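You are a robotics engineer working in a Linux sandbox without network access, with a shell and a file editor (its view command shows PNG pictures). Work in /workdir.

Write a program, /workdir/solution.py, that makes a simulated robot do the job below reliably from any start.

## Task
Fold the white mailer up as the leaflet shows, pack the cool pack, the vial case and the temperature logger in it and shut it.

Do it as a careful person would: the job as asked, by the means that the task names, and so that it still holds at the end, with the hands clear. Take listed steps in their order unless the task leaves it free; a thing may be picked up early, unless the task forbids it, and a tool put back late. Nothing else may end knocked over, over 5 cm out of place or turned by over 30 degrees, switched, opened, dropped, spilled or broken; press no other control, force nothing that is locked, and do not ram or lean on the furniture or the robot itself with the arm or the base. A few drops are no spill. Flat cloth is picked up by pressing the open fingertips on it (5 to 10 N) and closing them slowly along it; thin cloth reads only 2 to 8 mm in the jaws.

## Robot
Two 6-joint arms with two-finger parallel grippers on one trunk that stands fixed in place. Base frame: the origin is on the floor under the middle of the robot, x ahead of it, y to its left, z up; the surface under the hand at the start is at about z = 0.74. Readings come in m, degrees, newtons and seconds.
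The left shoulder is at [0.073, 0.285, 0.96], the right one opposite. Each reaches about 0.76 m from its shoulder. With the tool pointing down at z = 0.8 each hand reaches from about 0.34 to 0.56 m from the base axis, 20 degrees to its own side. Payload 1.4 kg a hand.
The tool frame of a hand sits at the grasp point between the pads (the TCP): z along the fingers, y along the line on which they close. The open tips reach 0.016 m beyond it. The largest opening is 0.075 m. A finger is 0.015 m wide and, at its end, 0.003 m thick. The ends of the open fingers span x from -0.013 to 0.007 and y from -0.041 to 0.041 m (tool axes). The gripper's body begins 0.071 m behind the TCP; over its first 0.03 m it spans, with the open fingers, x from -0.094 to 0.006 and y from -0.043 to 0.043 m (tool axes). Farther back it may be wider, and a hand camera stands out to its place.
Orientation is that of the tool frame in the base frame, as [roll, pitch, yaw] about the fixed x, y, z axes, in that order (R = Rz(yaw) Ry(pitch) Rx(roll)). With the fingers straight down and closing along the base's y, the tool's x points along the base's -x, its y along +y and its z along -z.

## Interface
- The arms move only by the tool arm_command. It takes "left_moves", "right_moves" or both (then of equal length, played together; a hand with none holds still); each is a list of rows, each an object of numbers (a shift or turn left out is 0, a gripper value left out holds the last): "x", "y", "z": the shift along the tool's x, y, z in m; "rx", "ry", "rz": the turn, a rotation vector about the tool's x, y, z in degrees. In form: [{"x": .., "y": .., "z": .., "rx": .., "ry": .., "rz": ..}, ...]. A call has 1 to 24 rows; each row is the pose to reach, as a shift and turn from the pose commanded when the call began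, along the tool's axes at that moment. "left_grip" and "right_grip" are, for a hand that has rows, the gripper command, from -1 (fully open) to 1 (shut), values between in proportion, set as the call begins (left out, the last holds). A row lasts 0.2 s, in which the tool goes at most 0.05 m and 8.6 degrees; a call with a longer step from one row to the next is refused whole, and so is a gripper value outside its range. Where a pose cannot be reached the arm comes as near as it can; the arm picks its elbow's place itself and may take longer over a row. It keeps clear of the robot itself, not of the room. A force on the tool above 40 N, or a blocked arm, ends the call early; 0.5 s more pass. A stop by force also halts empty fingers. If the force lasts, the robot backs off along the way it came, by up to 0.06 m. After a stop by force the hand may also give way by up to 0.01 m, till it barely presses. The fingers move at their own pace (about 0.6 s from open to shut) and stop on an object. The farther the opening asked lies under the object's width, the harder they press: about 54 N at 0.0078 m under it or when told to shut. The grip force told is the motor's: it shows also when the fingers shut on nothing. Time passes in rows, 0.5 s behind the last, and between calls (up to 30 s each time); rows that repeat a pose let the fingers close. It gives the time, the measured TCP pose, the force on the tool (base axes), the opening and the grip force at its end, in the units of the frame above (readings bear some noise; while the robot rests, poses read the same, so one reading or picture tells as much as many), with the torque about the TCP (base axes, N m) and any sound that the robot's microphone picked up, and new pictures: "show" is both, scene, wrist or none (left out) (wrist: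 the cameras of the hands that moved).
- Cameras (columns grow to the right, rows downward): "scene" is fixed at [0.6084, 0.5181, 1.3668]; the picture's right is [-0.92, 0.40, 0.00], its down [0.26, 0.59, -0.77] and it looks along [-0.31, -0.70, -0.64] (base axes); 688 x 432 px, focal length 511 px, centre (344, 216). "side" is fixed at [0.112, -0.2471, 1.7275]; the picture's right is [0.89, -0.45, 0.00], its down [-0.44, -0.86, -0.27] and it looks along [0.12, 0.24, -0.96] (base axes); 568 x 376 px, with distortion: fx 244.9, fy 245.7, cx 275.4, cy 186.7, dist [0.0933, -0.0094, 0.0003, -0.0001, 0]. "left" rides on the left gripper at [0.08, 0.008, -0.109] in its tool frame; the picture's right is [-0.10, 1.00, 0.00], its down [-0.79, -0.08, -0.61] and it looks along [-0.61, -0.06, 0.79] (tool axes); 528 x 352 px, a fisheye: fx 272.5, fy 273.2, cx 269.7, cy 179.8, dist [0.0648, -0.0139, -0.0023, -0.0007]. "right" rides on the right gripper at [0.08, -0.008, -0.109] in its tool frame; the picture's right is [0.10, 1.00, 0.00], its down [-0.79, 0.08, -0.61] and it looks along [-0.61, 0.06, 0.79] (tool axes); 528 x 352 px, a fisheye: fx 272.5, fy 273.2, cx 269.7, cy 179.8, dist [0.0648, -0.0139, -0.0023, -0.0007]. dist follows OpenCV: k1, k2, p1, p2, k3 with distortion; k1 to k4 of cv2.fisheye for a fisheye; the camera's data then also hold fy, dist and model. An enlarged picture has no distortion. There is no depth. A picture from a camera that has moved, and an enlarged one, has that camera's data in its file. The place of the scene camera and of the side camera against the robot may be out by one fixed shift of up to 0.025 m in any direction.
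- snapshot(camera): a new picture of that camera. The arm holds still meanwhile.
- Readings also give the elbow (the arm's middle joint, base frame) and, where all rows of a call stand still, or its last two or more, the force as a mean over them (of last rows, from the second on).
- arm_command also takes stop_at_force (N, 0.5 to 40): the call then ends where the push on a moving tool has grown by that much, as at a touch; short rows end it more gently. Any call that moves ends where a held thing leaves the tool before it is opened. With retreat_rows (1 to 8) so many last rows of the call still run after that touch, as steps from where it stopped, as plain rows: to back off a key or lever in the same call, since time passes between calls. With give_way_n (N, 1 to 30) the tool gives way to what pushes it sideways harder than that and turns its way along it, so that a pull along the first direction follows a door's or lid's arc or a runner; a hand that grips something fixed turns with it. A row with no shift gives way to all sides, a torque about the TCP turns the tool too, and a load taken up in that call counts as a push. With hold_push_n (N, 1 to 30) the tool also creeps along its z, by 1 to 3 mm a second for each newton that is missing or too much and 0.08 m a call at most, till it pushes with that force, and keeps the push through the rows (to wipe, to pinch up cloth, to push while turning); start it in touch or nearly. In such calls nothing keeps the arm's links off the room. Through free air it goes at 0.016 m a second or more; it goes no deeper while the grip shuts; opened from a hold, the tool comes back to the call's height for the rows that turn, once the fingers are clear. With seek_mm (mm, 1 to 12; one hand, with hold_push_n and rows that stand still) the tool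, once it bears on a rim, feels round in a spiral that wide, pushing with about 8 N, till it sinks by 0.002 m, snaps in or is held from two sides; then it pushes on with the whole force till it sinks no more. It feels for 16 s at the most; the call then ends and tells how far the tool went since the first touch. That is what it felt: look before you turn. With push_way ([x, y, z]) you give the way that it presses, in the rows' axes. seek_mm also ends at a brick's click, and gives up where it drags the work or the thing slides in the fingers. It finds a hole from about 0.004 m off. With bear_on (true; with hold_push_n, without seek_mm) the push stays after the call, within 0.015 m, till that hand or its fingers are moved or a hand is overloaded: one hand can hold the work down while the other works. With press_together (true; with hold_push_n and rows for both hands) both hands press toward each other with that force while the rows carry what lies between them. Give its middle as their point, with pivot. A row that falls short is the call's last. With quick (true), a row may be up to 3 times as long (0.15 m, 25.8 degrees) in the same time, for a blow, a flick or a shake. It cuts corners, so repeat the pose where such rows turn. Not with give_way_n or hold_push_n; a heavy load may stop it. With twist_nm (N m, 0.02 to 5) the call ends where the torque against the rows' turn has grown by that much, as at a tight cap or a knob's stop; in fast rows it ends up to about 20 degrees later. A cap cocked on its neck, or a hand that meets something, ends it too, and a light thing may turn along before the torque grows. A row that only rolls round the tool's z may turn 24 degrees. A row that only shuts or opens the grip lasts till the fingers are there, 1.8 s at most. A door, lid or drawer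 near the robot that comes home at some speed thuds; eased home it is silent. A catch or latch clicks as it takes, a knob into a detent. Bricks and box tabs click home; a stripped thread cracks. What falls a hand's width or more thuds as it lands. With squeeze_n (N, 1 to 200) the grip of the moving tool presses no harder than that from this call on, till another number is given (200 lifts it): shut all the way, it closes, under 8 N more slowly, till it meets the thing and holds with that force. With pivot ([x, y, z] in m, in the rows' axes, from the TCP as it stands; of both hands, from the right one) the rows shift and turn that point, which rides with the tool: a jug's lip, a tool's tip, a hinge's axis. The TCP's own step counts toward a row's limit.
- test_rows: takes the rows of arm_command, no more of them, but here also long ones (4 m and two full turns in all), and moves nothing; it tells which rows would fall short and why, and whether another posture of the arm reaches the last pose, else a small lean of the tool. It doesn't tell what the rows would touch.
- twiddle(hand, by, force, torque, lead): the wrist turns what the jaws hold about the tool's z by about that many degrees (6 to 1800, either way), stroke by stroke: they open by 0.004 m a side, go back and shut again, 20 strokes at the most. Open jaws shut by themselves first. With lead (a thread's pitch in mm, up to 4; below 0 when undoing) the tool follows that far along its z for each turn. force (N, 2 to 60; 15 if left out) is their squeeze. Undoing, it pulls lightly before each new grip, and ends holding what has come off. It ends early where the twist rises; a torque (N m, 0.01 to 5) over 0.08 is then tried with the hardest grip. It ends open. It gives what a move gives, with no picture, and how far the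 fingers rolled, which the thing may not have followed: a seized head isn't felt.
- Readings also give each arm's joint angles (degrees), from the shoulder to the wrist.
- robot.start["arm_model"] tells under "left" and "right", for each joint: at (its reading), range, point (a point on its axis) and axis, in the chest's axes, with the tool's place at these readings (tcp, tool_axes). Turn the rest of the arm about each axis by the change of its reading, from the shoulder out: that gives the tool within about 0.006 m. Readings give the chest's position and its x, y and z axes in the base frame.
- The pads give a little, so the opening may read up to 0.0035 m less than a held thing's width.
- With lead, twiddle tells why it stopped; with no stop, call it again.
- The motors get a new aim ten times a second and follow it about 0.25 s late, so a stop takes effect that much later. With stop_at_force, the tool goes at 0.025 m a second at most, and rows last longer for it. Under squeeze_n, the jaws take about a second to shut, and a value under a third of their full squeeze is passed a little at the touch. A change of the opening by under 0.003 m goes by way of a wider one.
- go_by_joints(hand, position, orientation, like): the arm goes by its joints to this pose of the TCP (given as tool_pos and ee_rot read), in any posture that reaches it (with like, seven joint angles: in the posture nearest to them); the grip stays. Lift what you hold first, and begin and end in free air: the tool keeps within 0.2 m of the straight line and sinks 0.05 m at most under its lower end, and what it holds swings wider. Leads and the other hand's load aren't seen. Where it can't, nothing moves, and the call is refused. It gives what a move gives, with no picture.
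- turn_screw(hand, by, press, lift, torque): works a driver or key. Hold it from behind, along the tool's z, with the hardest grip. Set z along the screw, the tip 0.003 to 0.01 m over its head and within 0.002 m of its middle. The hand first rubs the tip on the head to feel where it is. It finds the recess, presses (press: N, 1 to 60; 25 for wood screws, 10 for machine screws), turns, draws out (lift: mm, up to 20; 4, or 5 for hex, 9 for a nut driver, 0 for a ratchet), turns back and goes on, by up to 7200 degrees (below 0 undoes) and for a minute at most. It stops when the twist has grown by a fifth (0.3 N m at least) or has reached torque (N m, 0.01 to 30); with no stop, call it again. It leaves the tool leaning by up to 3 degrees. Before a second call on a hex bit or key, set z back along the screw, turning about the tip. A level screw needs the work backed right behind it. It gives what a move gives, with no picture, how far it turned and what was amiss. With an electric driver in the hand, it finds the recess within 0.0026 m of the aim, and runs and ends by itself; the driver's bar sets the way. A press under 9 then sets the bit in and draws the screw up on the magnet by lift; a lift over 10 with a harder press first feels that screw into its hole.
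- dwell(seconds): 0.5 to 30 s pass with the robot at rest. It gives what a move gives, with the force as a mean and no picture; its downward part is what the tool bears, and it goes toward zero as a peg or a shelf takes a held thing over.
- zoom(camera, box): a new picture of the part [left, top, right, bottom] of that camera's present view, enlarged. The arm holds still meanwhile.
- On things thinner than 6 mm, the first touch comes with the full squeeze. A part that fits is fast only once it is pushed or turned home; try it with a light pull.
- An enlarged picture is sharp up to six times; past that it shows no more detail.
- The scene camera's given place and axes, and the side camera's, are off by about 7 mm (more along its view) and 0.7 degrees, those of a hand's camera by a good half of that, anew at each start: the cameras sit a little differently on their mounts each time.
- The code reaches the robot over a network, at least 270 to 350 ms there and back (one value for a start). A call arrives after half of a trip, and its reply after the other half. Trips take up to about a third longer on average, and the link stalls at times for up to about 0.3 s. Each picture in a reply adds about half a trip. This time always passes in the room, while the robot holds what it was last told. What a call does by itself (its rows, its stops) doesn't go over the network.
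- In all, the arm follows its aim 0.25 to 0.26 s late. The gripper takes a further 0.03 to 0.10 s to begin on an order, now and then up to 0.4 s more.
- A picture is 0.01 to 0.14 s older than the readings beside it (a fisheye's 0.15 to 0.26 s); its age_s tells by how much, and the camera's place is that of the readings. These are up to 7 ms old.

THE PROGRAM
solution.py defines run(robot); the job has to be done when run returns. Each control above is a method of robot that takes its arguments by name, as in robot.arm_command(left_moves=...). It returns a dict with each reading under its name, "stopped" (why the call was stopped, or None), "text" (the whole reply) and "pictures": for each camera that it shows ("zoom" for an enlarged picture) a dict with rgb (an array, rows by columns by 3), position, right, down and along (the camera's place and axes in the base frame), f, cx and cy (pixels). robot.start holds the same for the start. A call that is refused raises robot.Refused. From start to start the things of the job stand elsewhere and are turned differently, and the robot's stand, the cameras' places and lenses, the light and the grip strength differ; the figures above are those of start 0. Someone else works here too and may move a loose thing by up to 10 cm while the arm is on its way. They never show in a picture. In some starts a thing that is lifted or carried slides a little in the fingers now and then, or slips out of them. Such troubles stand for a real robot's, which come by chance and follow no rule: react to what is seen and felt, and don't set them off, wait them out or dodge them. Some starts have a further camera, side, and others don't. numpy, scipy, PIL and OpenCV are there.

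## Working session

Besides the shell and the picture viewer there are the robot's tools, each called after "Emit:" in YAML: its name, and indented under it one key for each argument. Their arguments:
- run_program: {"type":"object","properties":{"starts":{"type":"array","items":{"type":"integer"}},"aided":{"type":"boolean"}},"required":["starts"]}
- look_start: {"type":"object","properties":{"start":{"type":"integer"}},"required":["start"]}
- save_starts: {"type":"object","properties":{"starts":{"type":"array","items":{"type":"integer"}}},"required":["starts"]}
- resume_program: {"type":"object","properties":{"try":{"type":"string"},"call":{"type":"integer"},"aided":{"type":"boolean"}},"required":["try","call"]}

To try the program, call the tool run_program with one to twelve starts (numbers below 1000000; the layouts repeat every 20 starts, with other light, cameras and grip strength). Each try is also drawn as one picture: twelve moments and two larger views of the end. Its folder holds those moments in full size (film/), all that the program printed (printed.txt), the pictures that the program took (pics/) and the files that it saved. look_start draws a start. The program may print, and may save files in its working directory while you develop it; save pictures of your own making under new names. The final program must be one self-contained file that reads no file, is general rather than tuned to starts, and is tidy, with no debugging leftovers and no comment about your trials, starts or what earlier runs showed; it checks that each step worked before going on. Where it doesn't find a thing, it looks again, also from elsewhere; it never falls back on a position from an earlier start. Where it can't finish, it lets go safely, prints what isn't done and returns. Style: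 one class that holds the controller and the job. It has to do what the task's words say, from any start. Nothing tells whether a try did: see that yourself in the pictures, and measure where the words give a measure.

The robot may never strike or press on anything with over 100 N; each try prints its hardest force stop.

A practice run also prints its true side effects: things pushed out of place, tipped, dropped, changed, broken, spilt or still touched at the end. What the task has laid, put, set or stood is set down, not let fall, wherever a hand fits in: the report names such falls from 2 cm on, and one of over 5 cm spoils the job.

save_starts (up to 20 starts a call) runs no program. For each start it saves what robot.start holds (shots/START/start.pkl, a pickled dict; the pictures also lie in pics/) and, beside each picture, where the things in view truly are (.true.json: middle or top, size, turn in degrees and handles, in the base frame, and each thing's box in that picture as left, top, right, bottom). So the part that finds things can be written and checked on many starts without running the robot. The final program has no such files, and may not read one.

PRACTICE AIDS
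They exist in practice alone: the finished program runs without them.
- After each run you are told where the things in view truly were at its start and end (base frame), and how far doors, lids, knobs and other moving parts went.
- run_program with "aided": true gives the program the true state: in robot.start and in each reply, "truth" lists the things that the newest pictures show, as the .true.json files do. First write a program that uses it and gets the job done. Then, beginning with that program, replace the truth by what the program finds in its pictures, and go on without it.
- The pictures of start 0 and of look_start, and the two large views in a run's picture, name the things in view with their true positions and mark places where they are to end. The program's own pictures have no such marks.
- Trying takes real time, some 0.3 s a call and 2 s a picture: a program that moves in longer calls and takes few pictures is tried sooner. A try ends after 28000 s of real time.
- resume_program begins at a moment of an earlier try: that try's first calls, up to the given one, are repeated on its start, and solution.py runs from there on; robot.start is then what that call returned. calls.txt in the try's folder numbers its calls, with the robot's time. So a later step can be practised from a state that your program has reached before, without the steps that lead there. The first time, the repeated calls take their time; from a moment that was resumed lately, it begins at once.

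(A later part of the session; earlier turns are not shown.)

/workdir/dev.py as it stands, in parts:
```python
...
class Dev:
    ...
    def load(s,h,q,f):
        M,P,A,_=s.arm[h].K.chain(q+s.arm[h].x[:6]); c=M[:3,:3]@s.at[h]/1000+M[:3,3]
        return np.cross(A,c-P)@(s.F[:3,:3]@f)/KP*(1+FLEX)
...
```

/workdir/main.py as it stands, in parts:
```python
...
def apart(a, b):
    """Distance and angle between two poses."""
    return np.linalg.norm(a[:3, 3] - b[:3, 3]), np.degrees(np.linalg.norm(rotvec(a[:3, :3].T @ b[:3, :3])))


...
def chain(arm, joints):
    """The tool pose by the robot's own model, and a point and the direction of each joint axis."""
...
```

```bash
cd /workdir && sed -n '/^119 /,/^19[89] /p' runs/052_start9/log.txt | grep -v -E "look|==" | cut -c1-150; echo; sed -n '/^197 /,/^249 /p' runs/052_start15/log.txt | grep -E "push_round|ease|fold_back" | cut -c1-150 | awk 'NR<8||NR>22'
```

```text
119 fold_front:1253 r [-121.3   34.7   47.6] e[-0.2  6.7  4.7] w0 |   right hand out of reach, approached as far as the arm can: row 8 (row 8: the arm
  clear_hands the right hand fell short of its pose
120 clear_hands:1064 r [-120.    32.5   48.9] e[ 0.9 -2.   1.2] w20 |  
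121 clear_hands:1066 r [-132.5   41.7  118.8] e[ 2.7 -1.  -4. ] w20 |  
123 fold_front:1253 r [-120.3   28.2   44.6] e[0.8 0.2 1.7] w0 |  
124 bear:1143 l [14.8 48.4 60.9] e[-2.2  3.4  0.6] w28 | lid=-0 
125 bear:1144 l [18.9 47.1 17.5] e[1.9 2.1 2.1] w28 |  
126 bear:1144 l [16.9 45.3 15. ] e[1.3 2.  1.4] w28 |  
127 bear:1145 l [17.3 45.7  8.8] e[0.3 0.7 3.4] w28 |  
128 bear:1146 l [15.1 45.7  5.8] e[-1.9  0.7  0.5] F[  0.   0. -26.] w28 |  
129 fold_front:1255 r [-118.8   23.8    5.9] e[ 2.3 -4.2  3. ] w0 |  
130 fold_front:1256 r [-109.7   25.5    5.8] e[-0.2 -2.5  2.8] F[ 1.5 -0.   0.1] w0 | F=7 
131 push_round:1203 r [-106.3   26.1   20.9] e[-1.1 -1.9 -1. ] F[3.  0.  3.5] w0 | F=23 
132 push_round:1203 r [-97.   26.8  36. ] e[-2.6 -1.2 -2.8] F[ 3.4 -0.   3.2] w0 | F=41 
133 push_round:1203 r [-76.7  26.2  49.4] e[ 3.  -1.8  4. ] F[ 4.5 -0.   2.3] w0 | F=65 
134 push_round:1203 r [-52.5  25.6  54.9] e[ 5.7 -2.4  6.6] F[4.6 0.  0.2] w0 | F=92 
135 push_round:1203 r [-34.8  25.8  50.7] e[ 0.  -2.2  2.7] F[ 3.1 -0.  -1.4] w0 | F=112 
136 push_round:1203 r [-19.   25.5  42.6] e[ 2.1 -2.5  4.1] F[ 2.6 -0.  -2.5] w0 | F=132 
137 push_round:1203 r [-13.4  26.2  35.9] e[-3.3 -1.8  9.3] F[ 1.9  0.  -3.8] w0 | F=141 Lfe=-12 Rfe=-12 
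138 push_round:1203 r [-9.3 24.5 31.2] e[-0.8 -3.5 10.1] F[ 3.4 -0.  -9.4] w0 | F=148 Lfe=-30 Rfe=-30 
139 push_round:1203 r [-4.5 24.2 21.9] e[ 3.7 -3.8  0.6] F[  7.1  -0.  -19.5] w0 | F=160 Rfe=-74 Lfe=-74 
140 ease_back:1217 r [-69.1  24.7  47.1] e[ 3.9 -3.3  0.4] w0 | F=89 Rfe=-37 Lfe=-37 
141 fold_front:1259 r [-65.7 248.5 151.1] e[ 4.3 -1.5  1.1] w0 |  
142 fold_front:1260 l [15.  45.4 72.5] e[-2.   0.4 -2.8] w28 |  
144 bear:1143 l [ -5.7 149.4  60.9] e[-0.7  1.4  0.3] w75 |  
145 bear:1144 l [ -3.1 149.1  18.6] e[1.9 1.1 3.1] w75 |  
146 bear:1144 l [ -5.3 148.7  14.2] e[1.2 1.5 1.2] w75 |  
147 bear:1144 l [ -5.5 148.1  14.2] e[0.8 1.4 0.2] w75 |  
148 bear:1145 l [ -5.  149.3   8.6] e[-0.   1.3  3.1] w75 |  
149 bear:1146 l [ -5.4 148.3   8.9] e[-0.4  0.3  3.3] F[  0.   0. -20.] w75 | Lt=0 
150 fold_back:1267 r [159.5  66.1  43.6] e[13.5 11.1  8. ] w0 | Lo=5 Rw=28 Lbe=2 B=34  z(9, 5)
151 push_round:1203 r [131.3  55.8  75.3] e[8.5 0.8 8.1] F[-1.5  0.   1.3] w0 | Lt=3 Rw=33 Lbe=0 B=46  z(16, 8)
152 push_round:1203 r [99.4 55.1 88.3] e[7.5 0.1 7.7] F[-1.8  0.   0.7] w0 | Rw=28 Lbe=-3 B=62  z(18, 9)
153 push_round:1203 r [76.2 57.  91.2] e[12.9  2.   9.1] F[-2.5  0.   0.1] w0 | Lo=6 Rw=15 Lbe=-6 lid=-3 B=78  z(17, 9)
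154 push_round:1203 r [55.  58.  74.6] e[8.1 3.  2.2] F[-4.1  0.  -0.7] w0 | Lt=1 Lo=4 B=94  z(7, 4)
155 push_round:1203 r [24.4 54.8 53.1] e[-10.8  -0.2  -5.3] F[-4.8 -0.  -2.1] w0 | Lo=-0 Lbe=-1 B=116 lid=-1 dp[-8.2 -1.9 -3.3]
156 push_round:1203 r [21.1 54.9 33.1] e[ 3.4 -0.1  1.3] F[-2.2  0.  -3.2] w0 | B=132 dp[-8.2 -1.9 -3.3]
157 push_round:1203 r [28.9 53.  23. ] e[18.6 -2.   2.8] F[-1.4 -0.  -4.1] w0 | B=134 dp[-8.2 -1.9 -3.3]
158 push_round:1203 r [31.6 53.3 21.6] e[21.6 -1.7  2.1] F[-1.7  0.  -5.3] w0 |  dp[-8.2 -1.9 -3.3]
159 push_round:1203 r [31.9 53.8 20.4] e[21.2 -1.2 -0.6] F[-2.3 -0.  -6.5] w0 |  dp[-8.2 -1.9 -3.3]
160 push_round:1203 r [32.3 54.4 20.3] e[22.2 -0.6  0.5] F[-2.5 -0.  -7.6] w0 |  dp[-8.2 -1.9 -3.3]
161 push_round:1203 r [33.7 55.4 18. ] e[23.4  0.4 -2.2] F[-2.9 -0.  -8.6] w0 | Rbe=-1 dp[-8.5 -1.9 -3.6]
162 push_round:1203 r [36.6 55.6 16. ] e[26.8  0.6 -2.9] F[-3.  -0.  -9.6] w0 | B=135 dp[-8.7 -1.9 -3.6]
163 push_round:1203 r [36.5 56.4 15. ] e[26.1  1.4 -5.2] F[ -3.6   0.  -10.5] w0 |  dp[-8.7 -1.9 -3.6]
164 push_round:1203 r [38.4 58.5 13.8] e[28.7  3.5 -4.9] F[ -3.5   0.  -11.3] w0 |  dp[-8.7 -1.9 -3.6]
165 push_round:1203 r [31.4 65.4  6.3] e[ 21.5  10.4 -13. ] F[ -4.2   0.  -13. ] w0 | Lt=-0 Li=11 B=124 dp[-18.9  -0.8  -6.7]
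166 ease_back:1217 r [90.  50.1 84.3] e[-0.5 -4.9  3.3] w0 | lid=1 B=78 dp[-18.1  -1.   -6.4]
167 fold_back:1270 r [ 24.4 225.9 130.8] e[ 4.4 -4.1  0.8] w0 |  dp[-18.3  -0.8  -6.6]
168 fold_back:1271 l [ -8.4 189.8  66.8] e[-3.4 -0.2 -3.2] w75 |  dp[-16.1  -1.1  -5.8]
170 slide:1111 l [ -0.4 135.9  57.6] e[-0.4  0.9  1.6] w0 r [  2.7 130.4  59. ] e[ 2.7 -4.6  3. ] w0 |  
171 slide:1112 l [ -0.2 136.6  20. ] e[-0.2  1.6  2. ] w0 r [  2.8 131.2  21.3] e[ 2.8 -3.8  3.3] w0 |  
172 slide:1113 l [  0.7 136.1   7.4] e[0.7 1.1 1.4] F[ 0.  0. -7.] w0 r [  2.1 131.9   7.8] e[ 2.1 -3.1  1.8] F[ 0. -0. -7.] w0 |  
173 slide:1120 l [  0.7 134.3   7.7] e[1.5 1.3 1.7] F[-0.5 -1.1 -7. ] w0 r [ 33.  133.1   6.7] e[-6.7 -0.7  0.7] F[ 3.5 -0.1 -7. ] w0 |  dp[13.7 -1.7 
174 slide:1122 l [ -2.  135.5  50.2] e[-2.7  1.1 -2.5] w0 r [ 33.3 130.5  49.9] e[ 0.3 -2.6 -1.9] w0 |  dp[14.  -1.7  5.1]
176 bear:1143 l [ -5.7 148.7  60.6] e[-0.7  0.7  0.1] w75 | B=76 
177 bear:1144 l [ -3.3 147.8  18.4] e[ 1.7 -0.2  2.8] w75 |  
178 bear:1144 l [ -4.2 147.9  16.3] e[ 2.2 -0.3  3.1] w75 |  
179 bear:1144 l [ -4.9 148.6  15.2] e[2.  0.3 2.7] w75 |  
180 bear:1145 l [ -4.6 147.9   8.5] e[ 0.4 -0.1  3. ] w75 |  
181 bear:1146 l [ -5.3 147.3   8.5] e[-0.3 -0.7  3. ] F[  0.   0. -20.] w75 | Lt=1 
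182 fold_back:1267 r [107.2  53.8  79.9] e[ 2.2 -1.2  3.4] w0 |  
183 push_round:1203 r [63.4 51.7 80. ] e[-3.3 -3.3 -2.4] F[-2.   0.   0.2] w0 | B=88 
184 push_round:1203 r [54.1 51.2 78.9] e[13.8 -3.8 13.5] F[-1.5  0.  -0.5] w0 | lid=-2 B=95 
185 push_round:1203 r [21.5 53.5 55.8] e[-12.7  -1.5  -1.1] F[-3.3  0.  -1.6] w0 | lid=-0 B=127 Lw=-6 
186 push_round:1203 r [16.2 45.5 44.5] e[-0.8 -9.5 13.5] F[-1.2 -0.  -1.9] w0 | Lbe=-3 B=137 Rbe=-3 
187 push_round:1203 r [13.9 44.4 41.6] e[  1.8 -10.6  17.8] F[-1.4 -0.  -3.1] w0 | Lbe=-6 B=139 Rbe=-6 
188 push_round:1203 r [11.9 43.5 40.1] e[  0.9 -11.5  18.4] F[-1.9  0.  -5. ] w0 | Lbe=-10 B=141 Rbe=-10 
189 push_round:1203 r [10.9 43.8 38.6] e[  0.7 -11.2  18.7] F[-2.4 -0.  -7.1] w0 | Lbe=-15 B=144 Rbe=-15 
190 push_round:1203 r [ 8.5 43.9 36.8] e[ -1.2 -11.1  18.1] F[-2.8  0.  -9.3] w0 | Lbe=-20 B=146 Rbe=-20 
191 push_round:1203 r [ 6.4 45.2 33.6] e[-3.3 -9.8 14.9] F[ -4.3   0.  -14. ] w0 | Lbe=-26 B=148 Rbe=-26 
192 push_round:1203 r [ 4.5 46.2 31.1] e[-5.2 -8.8 12.4] F[ -5.5   0.  -17.9] w0 | B=151 Lbe=-34 Rbe=-34 Rw=13 lid=-2 F=84 
193 push_round:1203 r [ 2.6 46.8 28.1] e[-7.1 -8.2  9.4] F[ -6.4  -0.  -21. ] w0 | Rbe=-46 B=154 Lbe=-46 Rw=12 lid=-5 
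194 push_round:1203 r [ 0.5 50.3 22.7] e[-9.2 -4.7  4. ] F[ -7.1  -0.  -23.1] w0 | Rbe=-64 B=159 Rw=7 Lbe=-64 lid=-14 
195 ease_back:1217 r [90.9 50.6 84.3] e[ 0.4 -4.4  3.3] w0 | Rw=11 Rbe=-34 Lbe=-34 lid=-4 B=103 
196 fold_back:1270 r [ 25.8 224.8 131.5] e[ 5.8 -5.2  1.5] w0 | F=79 
197 fold_back:1271 l [ -8.2 191.3  66.9] e[-3.2  1.3 -3.1] w75 |  

198 fold_back:1267 r [155.9  66.9  43.5] e[ 9.9 11.9  7.9] w0 | Lo=5 Rw=29 Lbe=2 B=34  z(9, 5)
199 push_round:1203 r [125.4  57.2  74.1] e[2.6 2.2 6.9] F[-1.5  0.   1.3] w0 | Rw=30 Lbe=-0 B=49  z(16, 8)
200 push_round:1203 r [92.8 58.1 84.1] e[3.6 3.1 2.9] F[-1.4 -0.   0.5] w0 | Rw=26 Lbe=-4 B=65  z(17, 8)
201 push_round:1203 r [65.7 59.7 83.9] e[6.1 4.7 2.3] F[-1.8  0.   0. ] w0 | Lo=6 Rw=14 Lbe=-7 B=86  z(14, 7)
202 push_round:1203 r [57.9 64.3 70.1] e[16.4  9.3  3.3] F[-2.5  0.  -0.7] w0 | Lo=3 Lbe=-4 B=93 lid=-3  z(6, 3)
203 push_round:1203 r [35.2 56.9 54.5] e[-1.4  1.9 -6.2] F[-4.6  0.  -1.8] w0 | Lt=1 Lo=-0 Lbe=-1 B=100 Lw=-6 dp[-12.1  -1.7  -4.3]
204 push_round:1203 r [18.3 57.4 36.6] e[-6.3  2.4 -1.6] F[-3.3 -0.  -3.2] w0 | B=126 lid=-1 Lw=-1 dp[-12.4  -2.4  -4.4]
220 fold_back:1270 r [ 22.1 229.2 128.3] e[ 2.1 -0.8 -1.7] w0 |  dp[-16.2  -2.4  -5.5]
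221 fold_back:1271 l [ -7.  189.   66.4] e[-2.  -1.  -3.6] w75 | Lt=2 dp[-15.6  -1.4  -5.3]
234 fold_back:1267 r [123.2  61.7  77.9] e[6.1 6.7 7.1] w0 | Rw=33 Lo=4 B=54  z(9, 5)
235 push_round:1203 r [87.4 59.9 92. ] e[8.1 4.9 9.4] F[-1.9 -0.   0.4] w0 | Rw=21 Lbe=-5 lid=-2 B=74  z(11, 6)
236 push_round:1203 r [64.1 61.  93.9] e[10.7  6.  16.1] F[-2.7  0.  -0.2] w0 | Rw=6 Lo=6 Lbe=-7 lid=-4 B=90 Lw=-3  z(10, 6)
237 push_round:1203 r [55.6 60.5 93.9] e[16.1  5.5 29.5] F[-3.9  0.  -1.3] w0 | lid=-8 B=96 Lw=-15  z(11, 6)
238 push_round:1203 r [44.9 65.6 89.1] e[10.4 10.6 31.7] F[-6.2  0.  -2.9] w0 | Rw=4 Lo=7 Lbe=-9 lid=-16 B=103  z(12, 7)
239 push_round:1203 r [27.  76.4 80.7] e[-3.5 21.4 31.4] F[-5.9  0.  -3.7] w0 | Rw=6 Lo=9 Lbe=-12 dp[-0.8  1.9 -0.5] z(15, 9)
240 push_round:1203 r [ 6.4 81.1 40.4] e[-17.6  26.1   2.7] F[-4.9 -0.  -5. ] w0 | Lo=-0 Rbe=-6 Rw=16 Lbe=-7 Lw=-17 dp[-3.1  1.2 -1.4]
241 push_round:1203 r [ 1.7 81.1 36.7] e[-8.  26.1 18. ] F[-1.6 -0.  -5.2] w0 | Rbe=-17 Lbe=-17 dp[-3.1  1.5 -1.4]
242 push_round:1203 r [ 1.1 80.8 34.4] e[-8.6 25.8 15.7] F[-2.8  0.  -9.2] w0 | Rbe=-24 Lbe=-24 dp[-3.1  1.5 -1.4]
243 push_round:1203 r [-0.9 80.7 31. ] e[-10.6  25.7  12.3] F[ -3.8   0.  -12.6] w0 | Rbe=-32 Lbe=-32 dp[-3.1  1.5 -1.4]
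244 push_round:1203 r [-1.9 80.1 28.4] e[-11.6  25.1   9.7] F[ -4.6   0.  -15. ] w0 | Rbe=-41 Lbe=-41 dp[-3.1  1.5 -1.4]
245 push_round:1203 r [-4.8 80.5 23.3] e[-14.5  25.5   4.6] F[ -5.    0.  -16.5] w0 | Rbe=-58 Rw=14 Lbe=-58 dp[-3.1  1.5 -1.4]
246 ease_back:1217 r [86.3 52.9 83.3] e[-4.1 -2.1  2.3] w0 | Lbe=-33 Rbe=-33 B=111 dp[-3.1  1.6 -1.4]
247 fold_back:1270 r [ 21.6 226.8 129.9] e[ 1.6 -3.2 -0.1] w0 | F=79 dp[-3.2  1.6 -1.4]
248 fold_back:1271 l [ -6.4 188.9  66.8] e[-1.4 -1.1 -3.2] w75 | Lt=3 Lw=-15 dp[-2.5  0.9 -1.4]
```

```bash
cd /workdir && sed -n '/^199 /,/^284 /p' runs/052_start9/log.txt | grep -v -E "look|==" | cut -c1-140 | sed -e 's/push_round:1203/pr/' -e 's/ w0//' | awk 'NR<46'; grep -o "out of reach.*" runs/052_start9/log.txt | head -2 | cut -c1-400
```

```text
199 fold_ears:1276 l [-71.1 247.9 149.4] e[-1.1 -2.1 -0.6] |  
200 hold_floor:1155 r [-27.7 146.8 152.3] e[ 2.3 -3.2  2.3] |  
201 bear:1143 r [ 19.5  33.4 101.6] e[ 1.5 -2.6  2.3] | B=93 
202 bear:1144 r [21.3 30.5 19.6] e[ 3.3 -5.5  5.3] |  
203 bear:1144 r [17.1 35.6 12.9] e[ 1.8 -4.7  2.9] |  
204 bear:1144 r [17.8 36.1 12.9] e[ 1.9 -4.5  1.8] |  
205 bear:1145 r [19.5 33.1  8.2] e[ 1.5 -2.9  3.9] |  
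206 bear:1146 r [20.9 33.1  6.8] e[ 2.9 -2.9  2.6] F[  0.  -0. -18.] |  
207 fold_ears:1282 l [100.4  93.5  22. ] e[ 1.4 -0.2  4. ] |  
208 pr l [ 47.5 126.5  14.6] e[-6.3 -1.3 -3.4] F[-1.2 -0.2  0. ] | Lbe=22 
209 pr l [ 27.6 118.7  16. ] e[ 1.7  1.2 -2. ] F[-0.3 -0.4  0. ] | Lbe=50 
210 pr l [17.8 98.3 16.6] e[ 2.7  0.8 -1.4] F[-0.1 -0.8  0. ] | Lbe=81 B=92 
211 pr l [16.  87.4 17.4] e[ 1.5  1.3 -0.6] F[ 0.2 -1.1  0. ] | Lbe=96 B=90 
212 ease_back:1217 l [ 37.8 126.4  18.4] e[-1.8  0.6  0.4] | Lbe=48 
213 fold_ears:1285 l [ 25.1 174.6  43.5] e[ 0.1 -0.4 -1.5] |  
214 fold_ears:1287 l [ 59.5 131.8  21.9] e[-2.9  0.6 -0.1] |  
215 pr l [ 19.4 108.   22.2] e[ 0.4 -3.7  0.2] F[-0.3 -1.   0. ] | Lbe=75 B=92 
216 pr l [16.9 85.3 23.9] e[2.4 3.2 1.9] F[ 0.2 -0.5  0. ] | Lbe=108 
217 pr l [26.1 66.4 22.9] e[0.5 3.4 0.9] F[ 0.7 -0.5  0. ] | Lbe=137 B=82 
218 pr l [34.7 59.3 22.5] e[-5.9  5.   0.5] F[ 1.1 -0.2  0. ] | Lbe=151 B=79 
219 pr l [34.7 60.  22.2] e[-5.9  5.7  0.2] F[ 2.6 -0.5  0. ] |  
220 pr l [39.  60.6 24. ] e[-1.5  6.2  2. ] F[ 3.9 -0.7  0. ] | Lbe=157 
221 ease_back:1217 l [ 19.1 116.5  20.5] e[-2.1  1.6 -1.5] | Lbe=88 
222 fold_ears:1291 l [ 18.4 115.6  73.6] e[-2.8  0.7 -3.4] |  
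223 fold_ears:1294 l [-97.1  89.2  16.2] e[-0.8 -0.3  0.2] |  
224 pr l [-56.  125.   20.1] e[ 7.1 -1.7  4.1] F[1.2 0.2 0. ] | Lfe=1 F=81 
225 pr l [-37.2 123.   16.2] e[-3.5 -1.2  0.2] F[ 0.5 -0.4  0. ] | Lfe=32 F=84 
226 pr l [-24.1 112.9  14.9] e[-4.8  1.3 -1.1] F[ 0.3 -0.8  0. ] | Lfe=60 F=88 
227 pr l [-20.4  96.7  14.4] e[-7.7  2.1 -1.6] F[-0.2 -1.4  0. ] | Lfe=88 F=91 
228 pr l [-24.6  77.2  15.9] e[-9.7  1.6 -0.1] F[-1.1 -1.5  0. ] | Lfe=126 F=87 
229 pr l [-42.1  56.9  12.5] e[-8.8  1.4 -3.5] F[-1.5 -0.4  0. ] | Lfe=168 F=81 
230 ease_back:1217 l [-19.2 108.6  14.1] e[-0.7 -1.8 -1.9] | Lfe=88 
231 retire:1159 l [-70.7 250.2 148.9] e[-0.7  0.2 -1.1] |  dp[ 1.5 -1.  -0.4]
232 fold_ears:1298 r [ 20.2  35.1 110.6] e[ 2.2 -0.9 -3.6] |  dp[ 1.8 -0.7 -0.5]
234 fold_ears:1276 r [-66.8 247.2 151.4] e[ 3.2 -2.8  1.4] |  
235 hold_floor:1155 l [-29.6 150.3 153.4] e[0.4 0.3 3.4] |  
236 bear:1143 l [15.4 37.2 98.8] e[-2.6  1.2 -0.5] |  
237 bear:1144 l [18.  34.9 17.6] e[ 0.  -1.1  3.3] |  
238 bear:1144 l [16.6 36.7 12.6] e[-1.3 -0.2  1. ] |  
239 bear:1144 l [17.4 36.2 13.1] e[-1.6 -0.1  0.2] |  
240 bear:1145 l [17.9 35.9  7. ] e[-0.1 -0.1  2.8] |  
241 bear:1146 l [28.1 28.6 13.9] e[10.1 -7.4  9.6] F[  0.   0. -18.] |  dp[ 1.7 -0.2 -0.3] stopped in row 5 (left hand): the arm was bloc
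  clear_hands stopped in row 5 (left hand): the arm was blocked (hand on something outside); the commanded pose is now the measured one
242 clear_hands:1064 l [25.1 33.5 11. ] e[ 4.  -0.1  2.7] w20 |  
243 clear_hands:1066 l [ 4.4 54.  73.1] e[-8.2  5.8 -9.9] w20 |  
out of reach, approached as far as the arm can: row 8 (row 8: the arm would meet the robot's body; short by 0.008 m and 1.0 degrees)
```

```bash
cd /workdir && sed -n '/^106 /,/^170 /p' runs/052_start15/log.txt | grep -v -E "==" | cut -c1-140 | grep -E "pry:|bear:1146|look \[" | grep -v "look \[" | sed -e 's/ w75//'
```

```text
106 pry:1174 l [-70.2 248.  150. ] e[-0.2 -2.   0. ] |  
112 bear:1146 r [-54.4  31.    2.5] e[-1.4  1.   0. ] F[  0.  -0. -22.] w74 |  
113 pry:1176 r [-54.6  30.    2.5] e[-1. -0.  0.] F[  0.  -0. -22.] w68 |  
114 pry:1178 r [-34.7  29.8  -0.9] e[ 2.6 -0.2 -1.6] F[  0.  -0. -22.] w48 | F=6 dp[-3.1  0.7 -0.4]
115 pry:1181 r [-51.3  29.9   5.9] e[-8.4 -0.1  2.9] F[ 0. -0. -3.] |  dp[-4.5  1.1 -0.5]
116 pry:1183 r [-39.5  28.7  43.5] e[ 0.  -1.3 -1.5] |  dp[-4.3  1.1 -0.3]
124 pry:1174 r [-71.7 247.3 150.3] e[-1.7 -2.7  0.3] |  
129 bear:1146 l [-27.3 158.1   2.2] e[-2.3 -0.9 -0.3] F[  0.   0. -22.] |  
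130 pry:1176 l [-26.7 158.9   2.2] e[-1.7 -0.8 -0.3] F[  0.   0. -22.] w71 |  dp[0.1 1.8 0.1]
131 pry:1178 l [-26.8 132.3  -7.3] e[-1.8 -8.  -6.4] F[  0.   0. -22.] w36 | Lt=1 Li=-1 dp[ 0.4  2.3 -0.4]
132 pry:1181 l [-23.5 152.4   6.1] e[1.5 7.  3.1] F[ 0.  0. -3.] w74 |  dp[ 0.5  2.8 -0.2]
133 pry:1183 l [-26.5 144.6  42.7] e[-1.5 -0.9 -2.3] |  dp[ 0.4  2.3 -0.4]
135 pry:1174 r [-71.6 247.5 151. ] e[-1.6 -2.5  1. ] |  
141 bear:1146 l [-28.3 157.8   1.5] e[-3.3 -1.2 -0.9] F[  0.   0. -22.] |  
142 pry:1176 l [-27.7 159.3   1.9] e[-2.7 -0.4 -0.5] F[  0.   0. -22.] w70 |  dp[ 0.   1.5 -0.4]
143 pry:1178 l [-26.9 138.5  -3.1] e[-1.9 -3.4 -2.2] F[  0.   0. -22.] w48 | Li=5 
144 pry:1181 l [-24.1 153.2   6.1] e[0.9 6.4 3.1] F[ 0.  0. -3.] w74 | Lt=2 
145 pry:1183 l [-26.  144.4  43.5] e[-1.  -1.1 -1.5] |  
147 pry:1174 r [-70.2 247.6 150.1] e[-0.2 -2.4  0.1] |  
153 bear:1146 l [-26.9 159.    2.1] e[-1.9  0.  -0.4] F[  0.   0. -22.] w74 |  
154 pry:1176 l [-27.2 158.7   2.1] e[-2.2 -0.9 -0.3] F[  0.   0. -22.] w69 |  dp[ 0.8  1.5 -0. ]
155 pry:1178 l [-26.3 146.2  -0.3] e[-1.3  4.   0.5] F[  0.   0. -22.] w56 | Li=44 Lt=5 dp[ 1.9 -2.2  0.2]
156 pry:1181 l [-23.5 154.4   6.2] e[1.5 7.3 3.2] F[ 0.  0. -3.] w74 | Li=17 dp[ 1.9 -2.2  0.2]
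157 pry:1183 l [-23.7 145.   44.6] e[ 1.3 -0.5 -0.4] |  dp[ 2.2 -5.2  0.7]
159 pry:1174 l [-69.4 248.8 149.9] e[ 0.6 -1.2 -0.1] |  
165 bear:1146 r [-27.7 159.    1.9] e[-2.7  0.  -0.5] F[  0.  -0. -22.] w74 |  
166 pry:1176 r [-28.  158.6   2. ] e[-3.  -1.  -0.5] F[  0.  -0. -22.] w72 |  
167 pry:1178 r [-29.3 144.7  -0.7] e[-4.3  5.1  0.3] F[  0.  -0. -22.] w59 | Ri=33 Rt=11 dp[ 1.6  2.4 -0.1]
168 pry:1181 r [-26.3 154.5   5.5] e[-1.3  9.8  2.5] F[ 0. -0. -3.] | Ri=12 Rt=3 dp[ 1.6  2.7 -0.1]
169 pry:1183 r [-25.3 144.2  44.2] e[-0.3 -1.3 -0.8] |  dp[ 2.1  6.9 -1.5]
```

```bash
cd /workdir && cat > q9.py <<'E'
import pickle,numpy as np,sys
from devwrap import *
for run in sys.argv[1:]:
    D=pickle.load(open(f'runs/{run}/data.pkl','rb')); St=pickle.load(open(f'runs/{run}/state.pkl','rb')); arms=St[max(St)]['arms']
    log={int(l.split()[0]):l for l in open(f'runs/{run}/log.txt') if l[0].isdigit()}
    R=[]
    for n,h,sent,q,F,wf,_ in D:
        a=arms[h]; d,ang=apart(chain(a,sent)[0],chain(a,q)[0])
        R.append((d,ang,n,h,np.degrees(sent-q),np.array(wf),log[n].split()[1],'STOP' if 'stopped' in log[n] else ''))
    for r in sorted(R,key=lambda r:-r[0])[:12]+[r for r in R if r[-1]]: print(f'{r[0]:.0f}mm {r[1]:.0f}deg',*r[2:])
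E
python q9.py 052_start9 052_start15 2>&1 | cut -c1-170; sed -n '238,243p' runs/052_start9/calls.txt | cut -c1-400; grep -h "arm was blocked" runs/0[2-4]*/log.txt 2>/dev/null | wc -l
```

```text
130mm 25deg 337 right [ 0.1  6.1  3.3 14.6  0.2  2.1] [-0.3  1.2  1.2] fold_side:1334 STOP
127mm 24deg 241 left [-0.1  6.   3.7 13.6  1.5  1.9] [0.1 0.5 0.1] bear:1146 STOP
123mm 21deg 48 right [-0.3  7.6  4.5  8.5  1.4 -1.3] [ 0.6  1.8 20.7] bear:1146 
122mm 21deg 49 right [-0.3  7.6  4.5  8.4  1.5 -1.4] [-0.2  0.6 20.9] pry:1176 
121mm 22deg 206 right [ 0.1  5.3  4.6 11.1  0.5  2. ] [-0.5  0.6 17.4] bear:1146 
119mm 22deg 291 right [ 0.2  5.6  3.7 12.   0.3  1.7] [ 1.4  0.5 17. ] bear:1146 
119mm 22deg 128 left [-0.1  7.9  4.   6.4 12.4 -0.9] [ 0.3 -0.4 27. ] bear:1146 
118mm 22deg 323 right [ 0.2  5.8  3.3 12.1  0.4  1.7] [-0.1  1.  17.6] bear:1146 
117mm 22deg 194 right [ 1.1  6.9  6.3  7.2  8.1 -2.5] [ 7.9  0.8 20.9] push_round:1203 
114mm 21deg 350 right [ 0.   5.9  3.2 11.4  0.3  1.5] [ 0.8  0.4 19.4] bear:1146 
113mm 22deg 65 left [ 0.4  5.9  3.6 11.5  3.2  1.2] [-0.3 -0.3 24. ] bear:1146 
113mm 20deg 396 right [-0.4  6.   3.5 10.4  0.9  1.5] [ 0.8  0.8 20.7] bear:1146 
127mm 24deg 241 left [-0.1  6.   3.7 13.6  1.5  1.9] [0.1 0.5 0.1] bear:1146 STOP
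19mm 3deg 336 left [ 2.   3.  -1.1  0.5  1.7 -0.2] [-1.3  0.6  0.7] fold_side:1334 STOP
130mm 25deg 337 right [ 0.1  6.1  3.3 14.6  0.2  2.1] [-0.3  1.2  1.2] fold_side:1334 STOP
32mm 8deg 365 left [ 2.5  3.5 -1.7  3.9  0.5 -2.2] [ 1.9 -1.2 -2.1] fold_side:1334 STOP
129mm 21deg 65 right [-0.3  8.1  4.4  8.5  1.8 -1.2] [-1.2  0.9 21.9] bear:1146 
128mm 22deg 176 left [-0.3  7.9  4.6  6.6 12.3 -1.1] [-0.1 -0.5 26.7] bear:1146 
128mm 21deg 66 right [-0.3  7.9  4.6  8.1  1.8 -1.2] [-0.3  0.5 20.5] pry:1176 
126mm 21deg 78 right [-0.3  7.9  4.4  8.2  1.8 -1.2] [ 1.   0.1 20. ] pry:1176 
126mm 21deg 77 right [-0.3  8.1  4.   8.6  1.8 -1.2] [ 2.5  0.2 19.6] bear:1146 
120mm 22deg 88 left [-0.1  6.2  3.6 12.2  3.5  0.3] [-0.6  0.6 23.7] bear:1146 
120mm 22deg 329 right [-0.2  5.9  3.7 11.6  0.6  1.5] [ 0.2  0.9 17. ] bear:1146 
119mm 22deg 293 left [-0.3  5.9  3.3 11.9  1.4  1.4] [ 0.  -1.3 16.2] bear:1146 
119mm 21deg 361 right [-0.1  5.7  3.6 11.7  0.6  1.5] [-0.4  0.6 18.8] bear:1146 
118mm 21deg 257 right [-0.3  5.8  3.4 11.9  0.5  1.5] [ 0.2 -0.6 18.1] bear:1146 
113mm 20deg 445 right [-0.1  5.8  3.7 10.1  1.8  1.6] [ 1.   1.1 21.2] bear:1146 
112mm 20deg 413 right [-0.3  6.   3.3 10.5  1.8  1.6] [-0.5 -0.8 20.1] bear:1146 
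35mm 9deg 376 left [ 3.   4.  -2.3  5.   1.9 -2.3] [ 2.5 -0.9  0.5] fold_side:1334 STOP
238 507.6 s arm_command
239 508.9 s arm_command
240 510.2 s arm_command
241 512.6 s arm_command
242 514.3 s arm_command
243 515.8 s arm_command
8
```

```bash
cd /workdir && grep -o "stopped in row[^;]*" runs/0*/log.txt runs/0*/printed.txt 2>/dev/null | grep -v "left the tool" | cut -c1-190 | sort | uniq | head -20; grep -B1 -h "arm was blocked" runs/0[2-4]*/log.txt | cut -c1-330 | head -24; sed -n '/^33[3-8] /p' runs/052_start9/log.txt | cut -c1-200
```

```text
runs/019_start9/log.txt:stopped in row 4 (right hand): the force on the tool passed its limit at 40 N (the readings are from after the stop)
runs/023_start9/log.txt:stopped in row 5 (left hand): the force on the tool passed its limit at 40 N (the readings are from after the stop)
runs/033_start9/log.txt:stopped in row 8 (left hand): the force on the tool passed its limit at 40 N (the readings are from after the stop)
runs/038_start9/log.txt:stopped in row 10 (right hand): the arm was blocked
runs/038_start9/log.txt:stopped in row 3 (right hand): the arm was blocked
runs/038_start9/log.txt:stopped in row 4 (right hand): the arm was blocked
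runs/051_start0/log.txt:stopped in row 5 (left hand): the force on the tool passed its limit at 40 N (the readings are from after the stop)
runs/052_start15/log.txt:stopped in row 3 (right hand): the force on the tool passed its limit at 40 N (the readings are from after the stop)
runs/052_start15/printed.txt:stopped in row 3 (right hand): the force on the tool passed its limit at 40 N (the readings are from after the stop)
runs/052_start9/log.txt:stopped in row 3 (right hand): the force on the tool passed its limit at 40 N (the readings are from after the stop)
runs/052_start9/log.txt:stopped in row 4 (right hand): the arm was blocked (hand on something outside)
runs/052_start9/log.txt:stopped in row 5 (left hand): the arm was blocked (hand on something outside)
runs/052_start9/printed.txt:stopped in row 3 (right hand): the force on the tool passed its limit at 40 N (the readings are from after the stop)
runs/052_start9/printed.txt:stopped in row 4 (right hand): the arm was blocked (hand on something outside)
runs/052_start9/printed.txt:stopped in row 5 (left hand): the arm was blocked (hand on something outside)
PLATFORM 4
  NOTE ["right hand out of reach, approached as far as the arm can: row 3 (row 3: the arm would meet the robot's body; short by 0.006 m and 1.0 degrees)", 'stopped in row 4 (right hand): the arm was blocked; the commanded pose is now the measured one']
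  STOP stopped in row 4 (right hand): the arm was blocked; the commanded pose is now the measured one
--
PLATFORM 4
  NOTE ["right hand out of reach, approached as far as the arm can: row 9 (row 9: the arm would meet the robot's body; short by 0.016 m and 3.0 degrees)", 'stopped in row 10 (right hand): the arm was blocked; the commanded pose is now the measured one']
  STOP stopped in row 10 (right hand): the arm was blocked; the commanded pose is now the measured one
--
PLATFORM 4
  NOTE ["right hand out of reach, approached as far as the arm can: row 9 (row 9: the arm would meet the robot's body; short by 0.015 m and 3.0 degrees)", 'stopped in row 10 (right hand): the arm was blocked; the commanded pose is now the measured one']
  STOP stopped in row 10 (right hand): the arm was blocked; the commanded pose is now the measured one
--
PLATFORM 9
  NOTE ["right hand out of reach, approached as far as the arm can: row 2 (row 2: the arm would meet the robot's body; short by 0.008 m and 2.0 degrees)", 'stopped in row 3 (right hand): the arm was blocked; the commanded pose is now the measured one']
  STOP stopped in row 3 (right hand): the arm was blocked; the commanded pose is now the measured one
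333 fold_side:1329 l [-2.  69.  63.2] e[-20.   -8.2  -0.9] F[ 0.  -1.9 -6.4] w64 | Lt=42 Lo=70 Lbe=130 B=85 dp[1.5 0.3 0.1]
334 fold_side:1329 l [-1.3 65.1 62.1] e[-19.3 -10.5   3.5] F[-0.  -0.6 -6.9] w64 | Lo=74 B=90 Lbe=146 dp[1.5 0.3 0.1]
335 fold_side:1329 l [-1.4 63.1 61.4] e[-19.4 -11.6   7.1] F[-0.   0.6 -6.9] w64 | Lo=75 B=92 Lbe=151 dp[1.5 0.3 0.1]
336 fold_side:1334 l [12.4 57.4 62.8] e[-5.6  3.  10. ] F[ 0.  -1.9 -2.3] w53 | Li=81 Lt=36 Lo=71 Lbe=118 dp[ 3.7 -4.6 -0.7] stopped in row 5 (left hand): the held thing left the tool; the commanded p
337 fold_side:1334 r [29.4 28.6 15.1] e[11.4 -7.4 10.8] F[  0.  -0. -18.] w0 | Lo=72 Lfe=91 Lbe=88 B=91 dp[ 4.3 -5.2 -0.5] stopped in row 4 (right hand): the arm was blocked (hand on something outside
338 clear_hands:1064 l [12.6 58.7 61.8] e[ 0. -0.  0.] w70 | Li=70 Lt=37 Lo=59 Lfe=88 dp[ 4.3 -5.2 -0.5]
```

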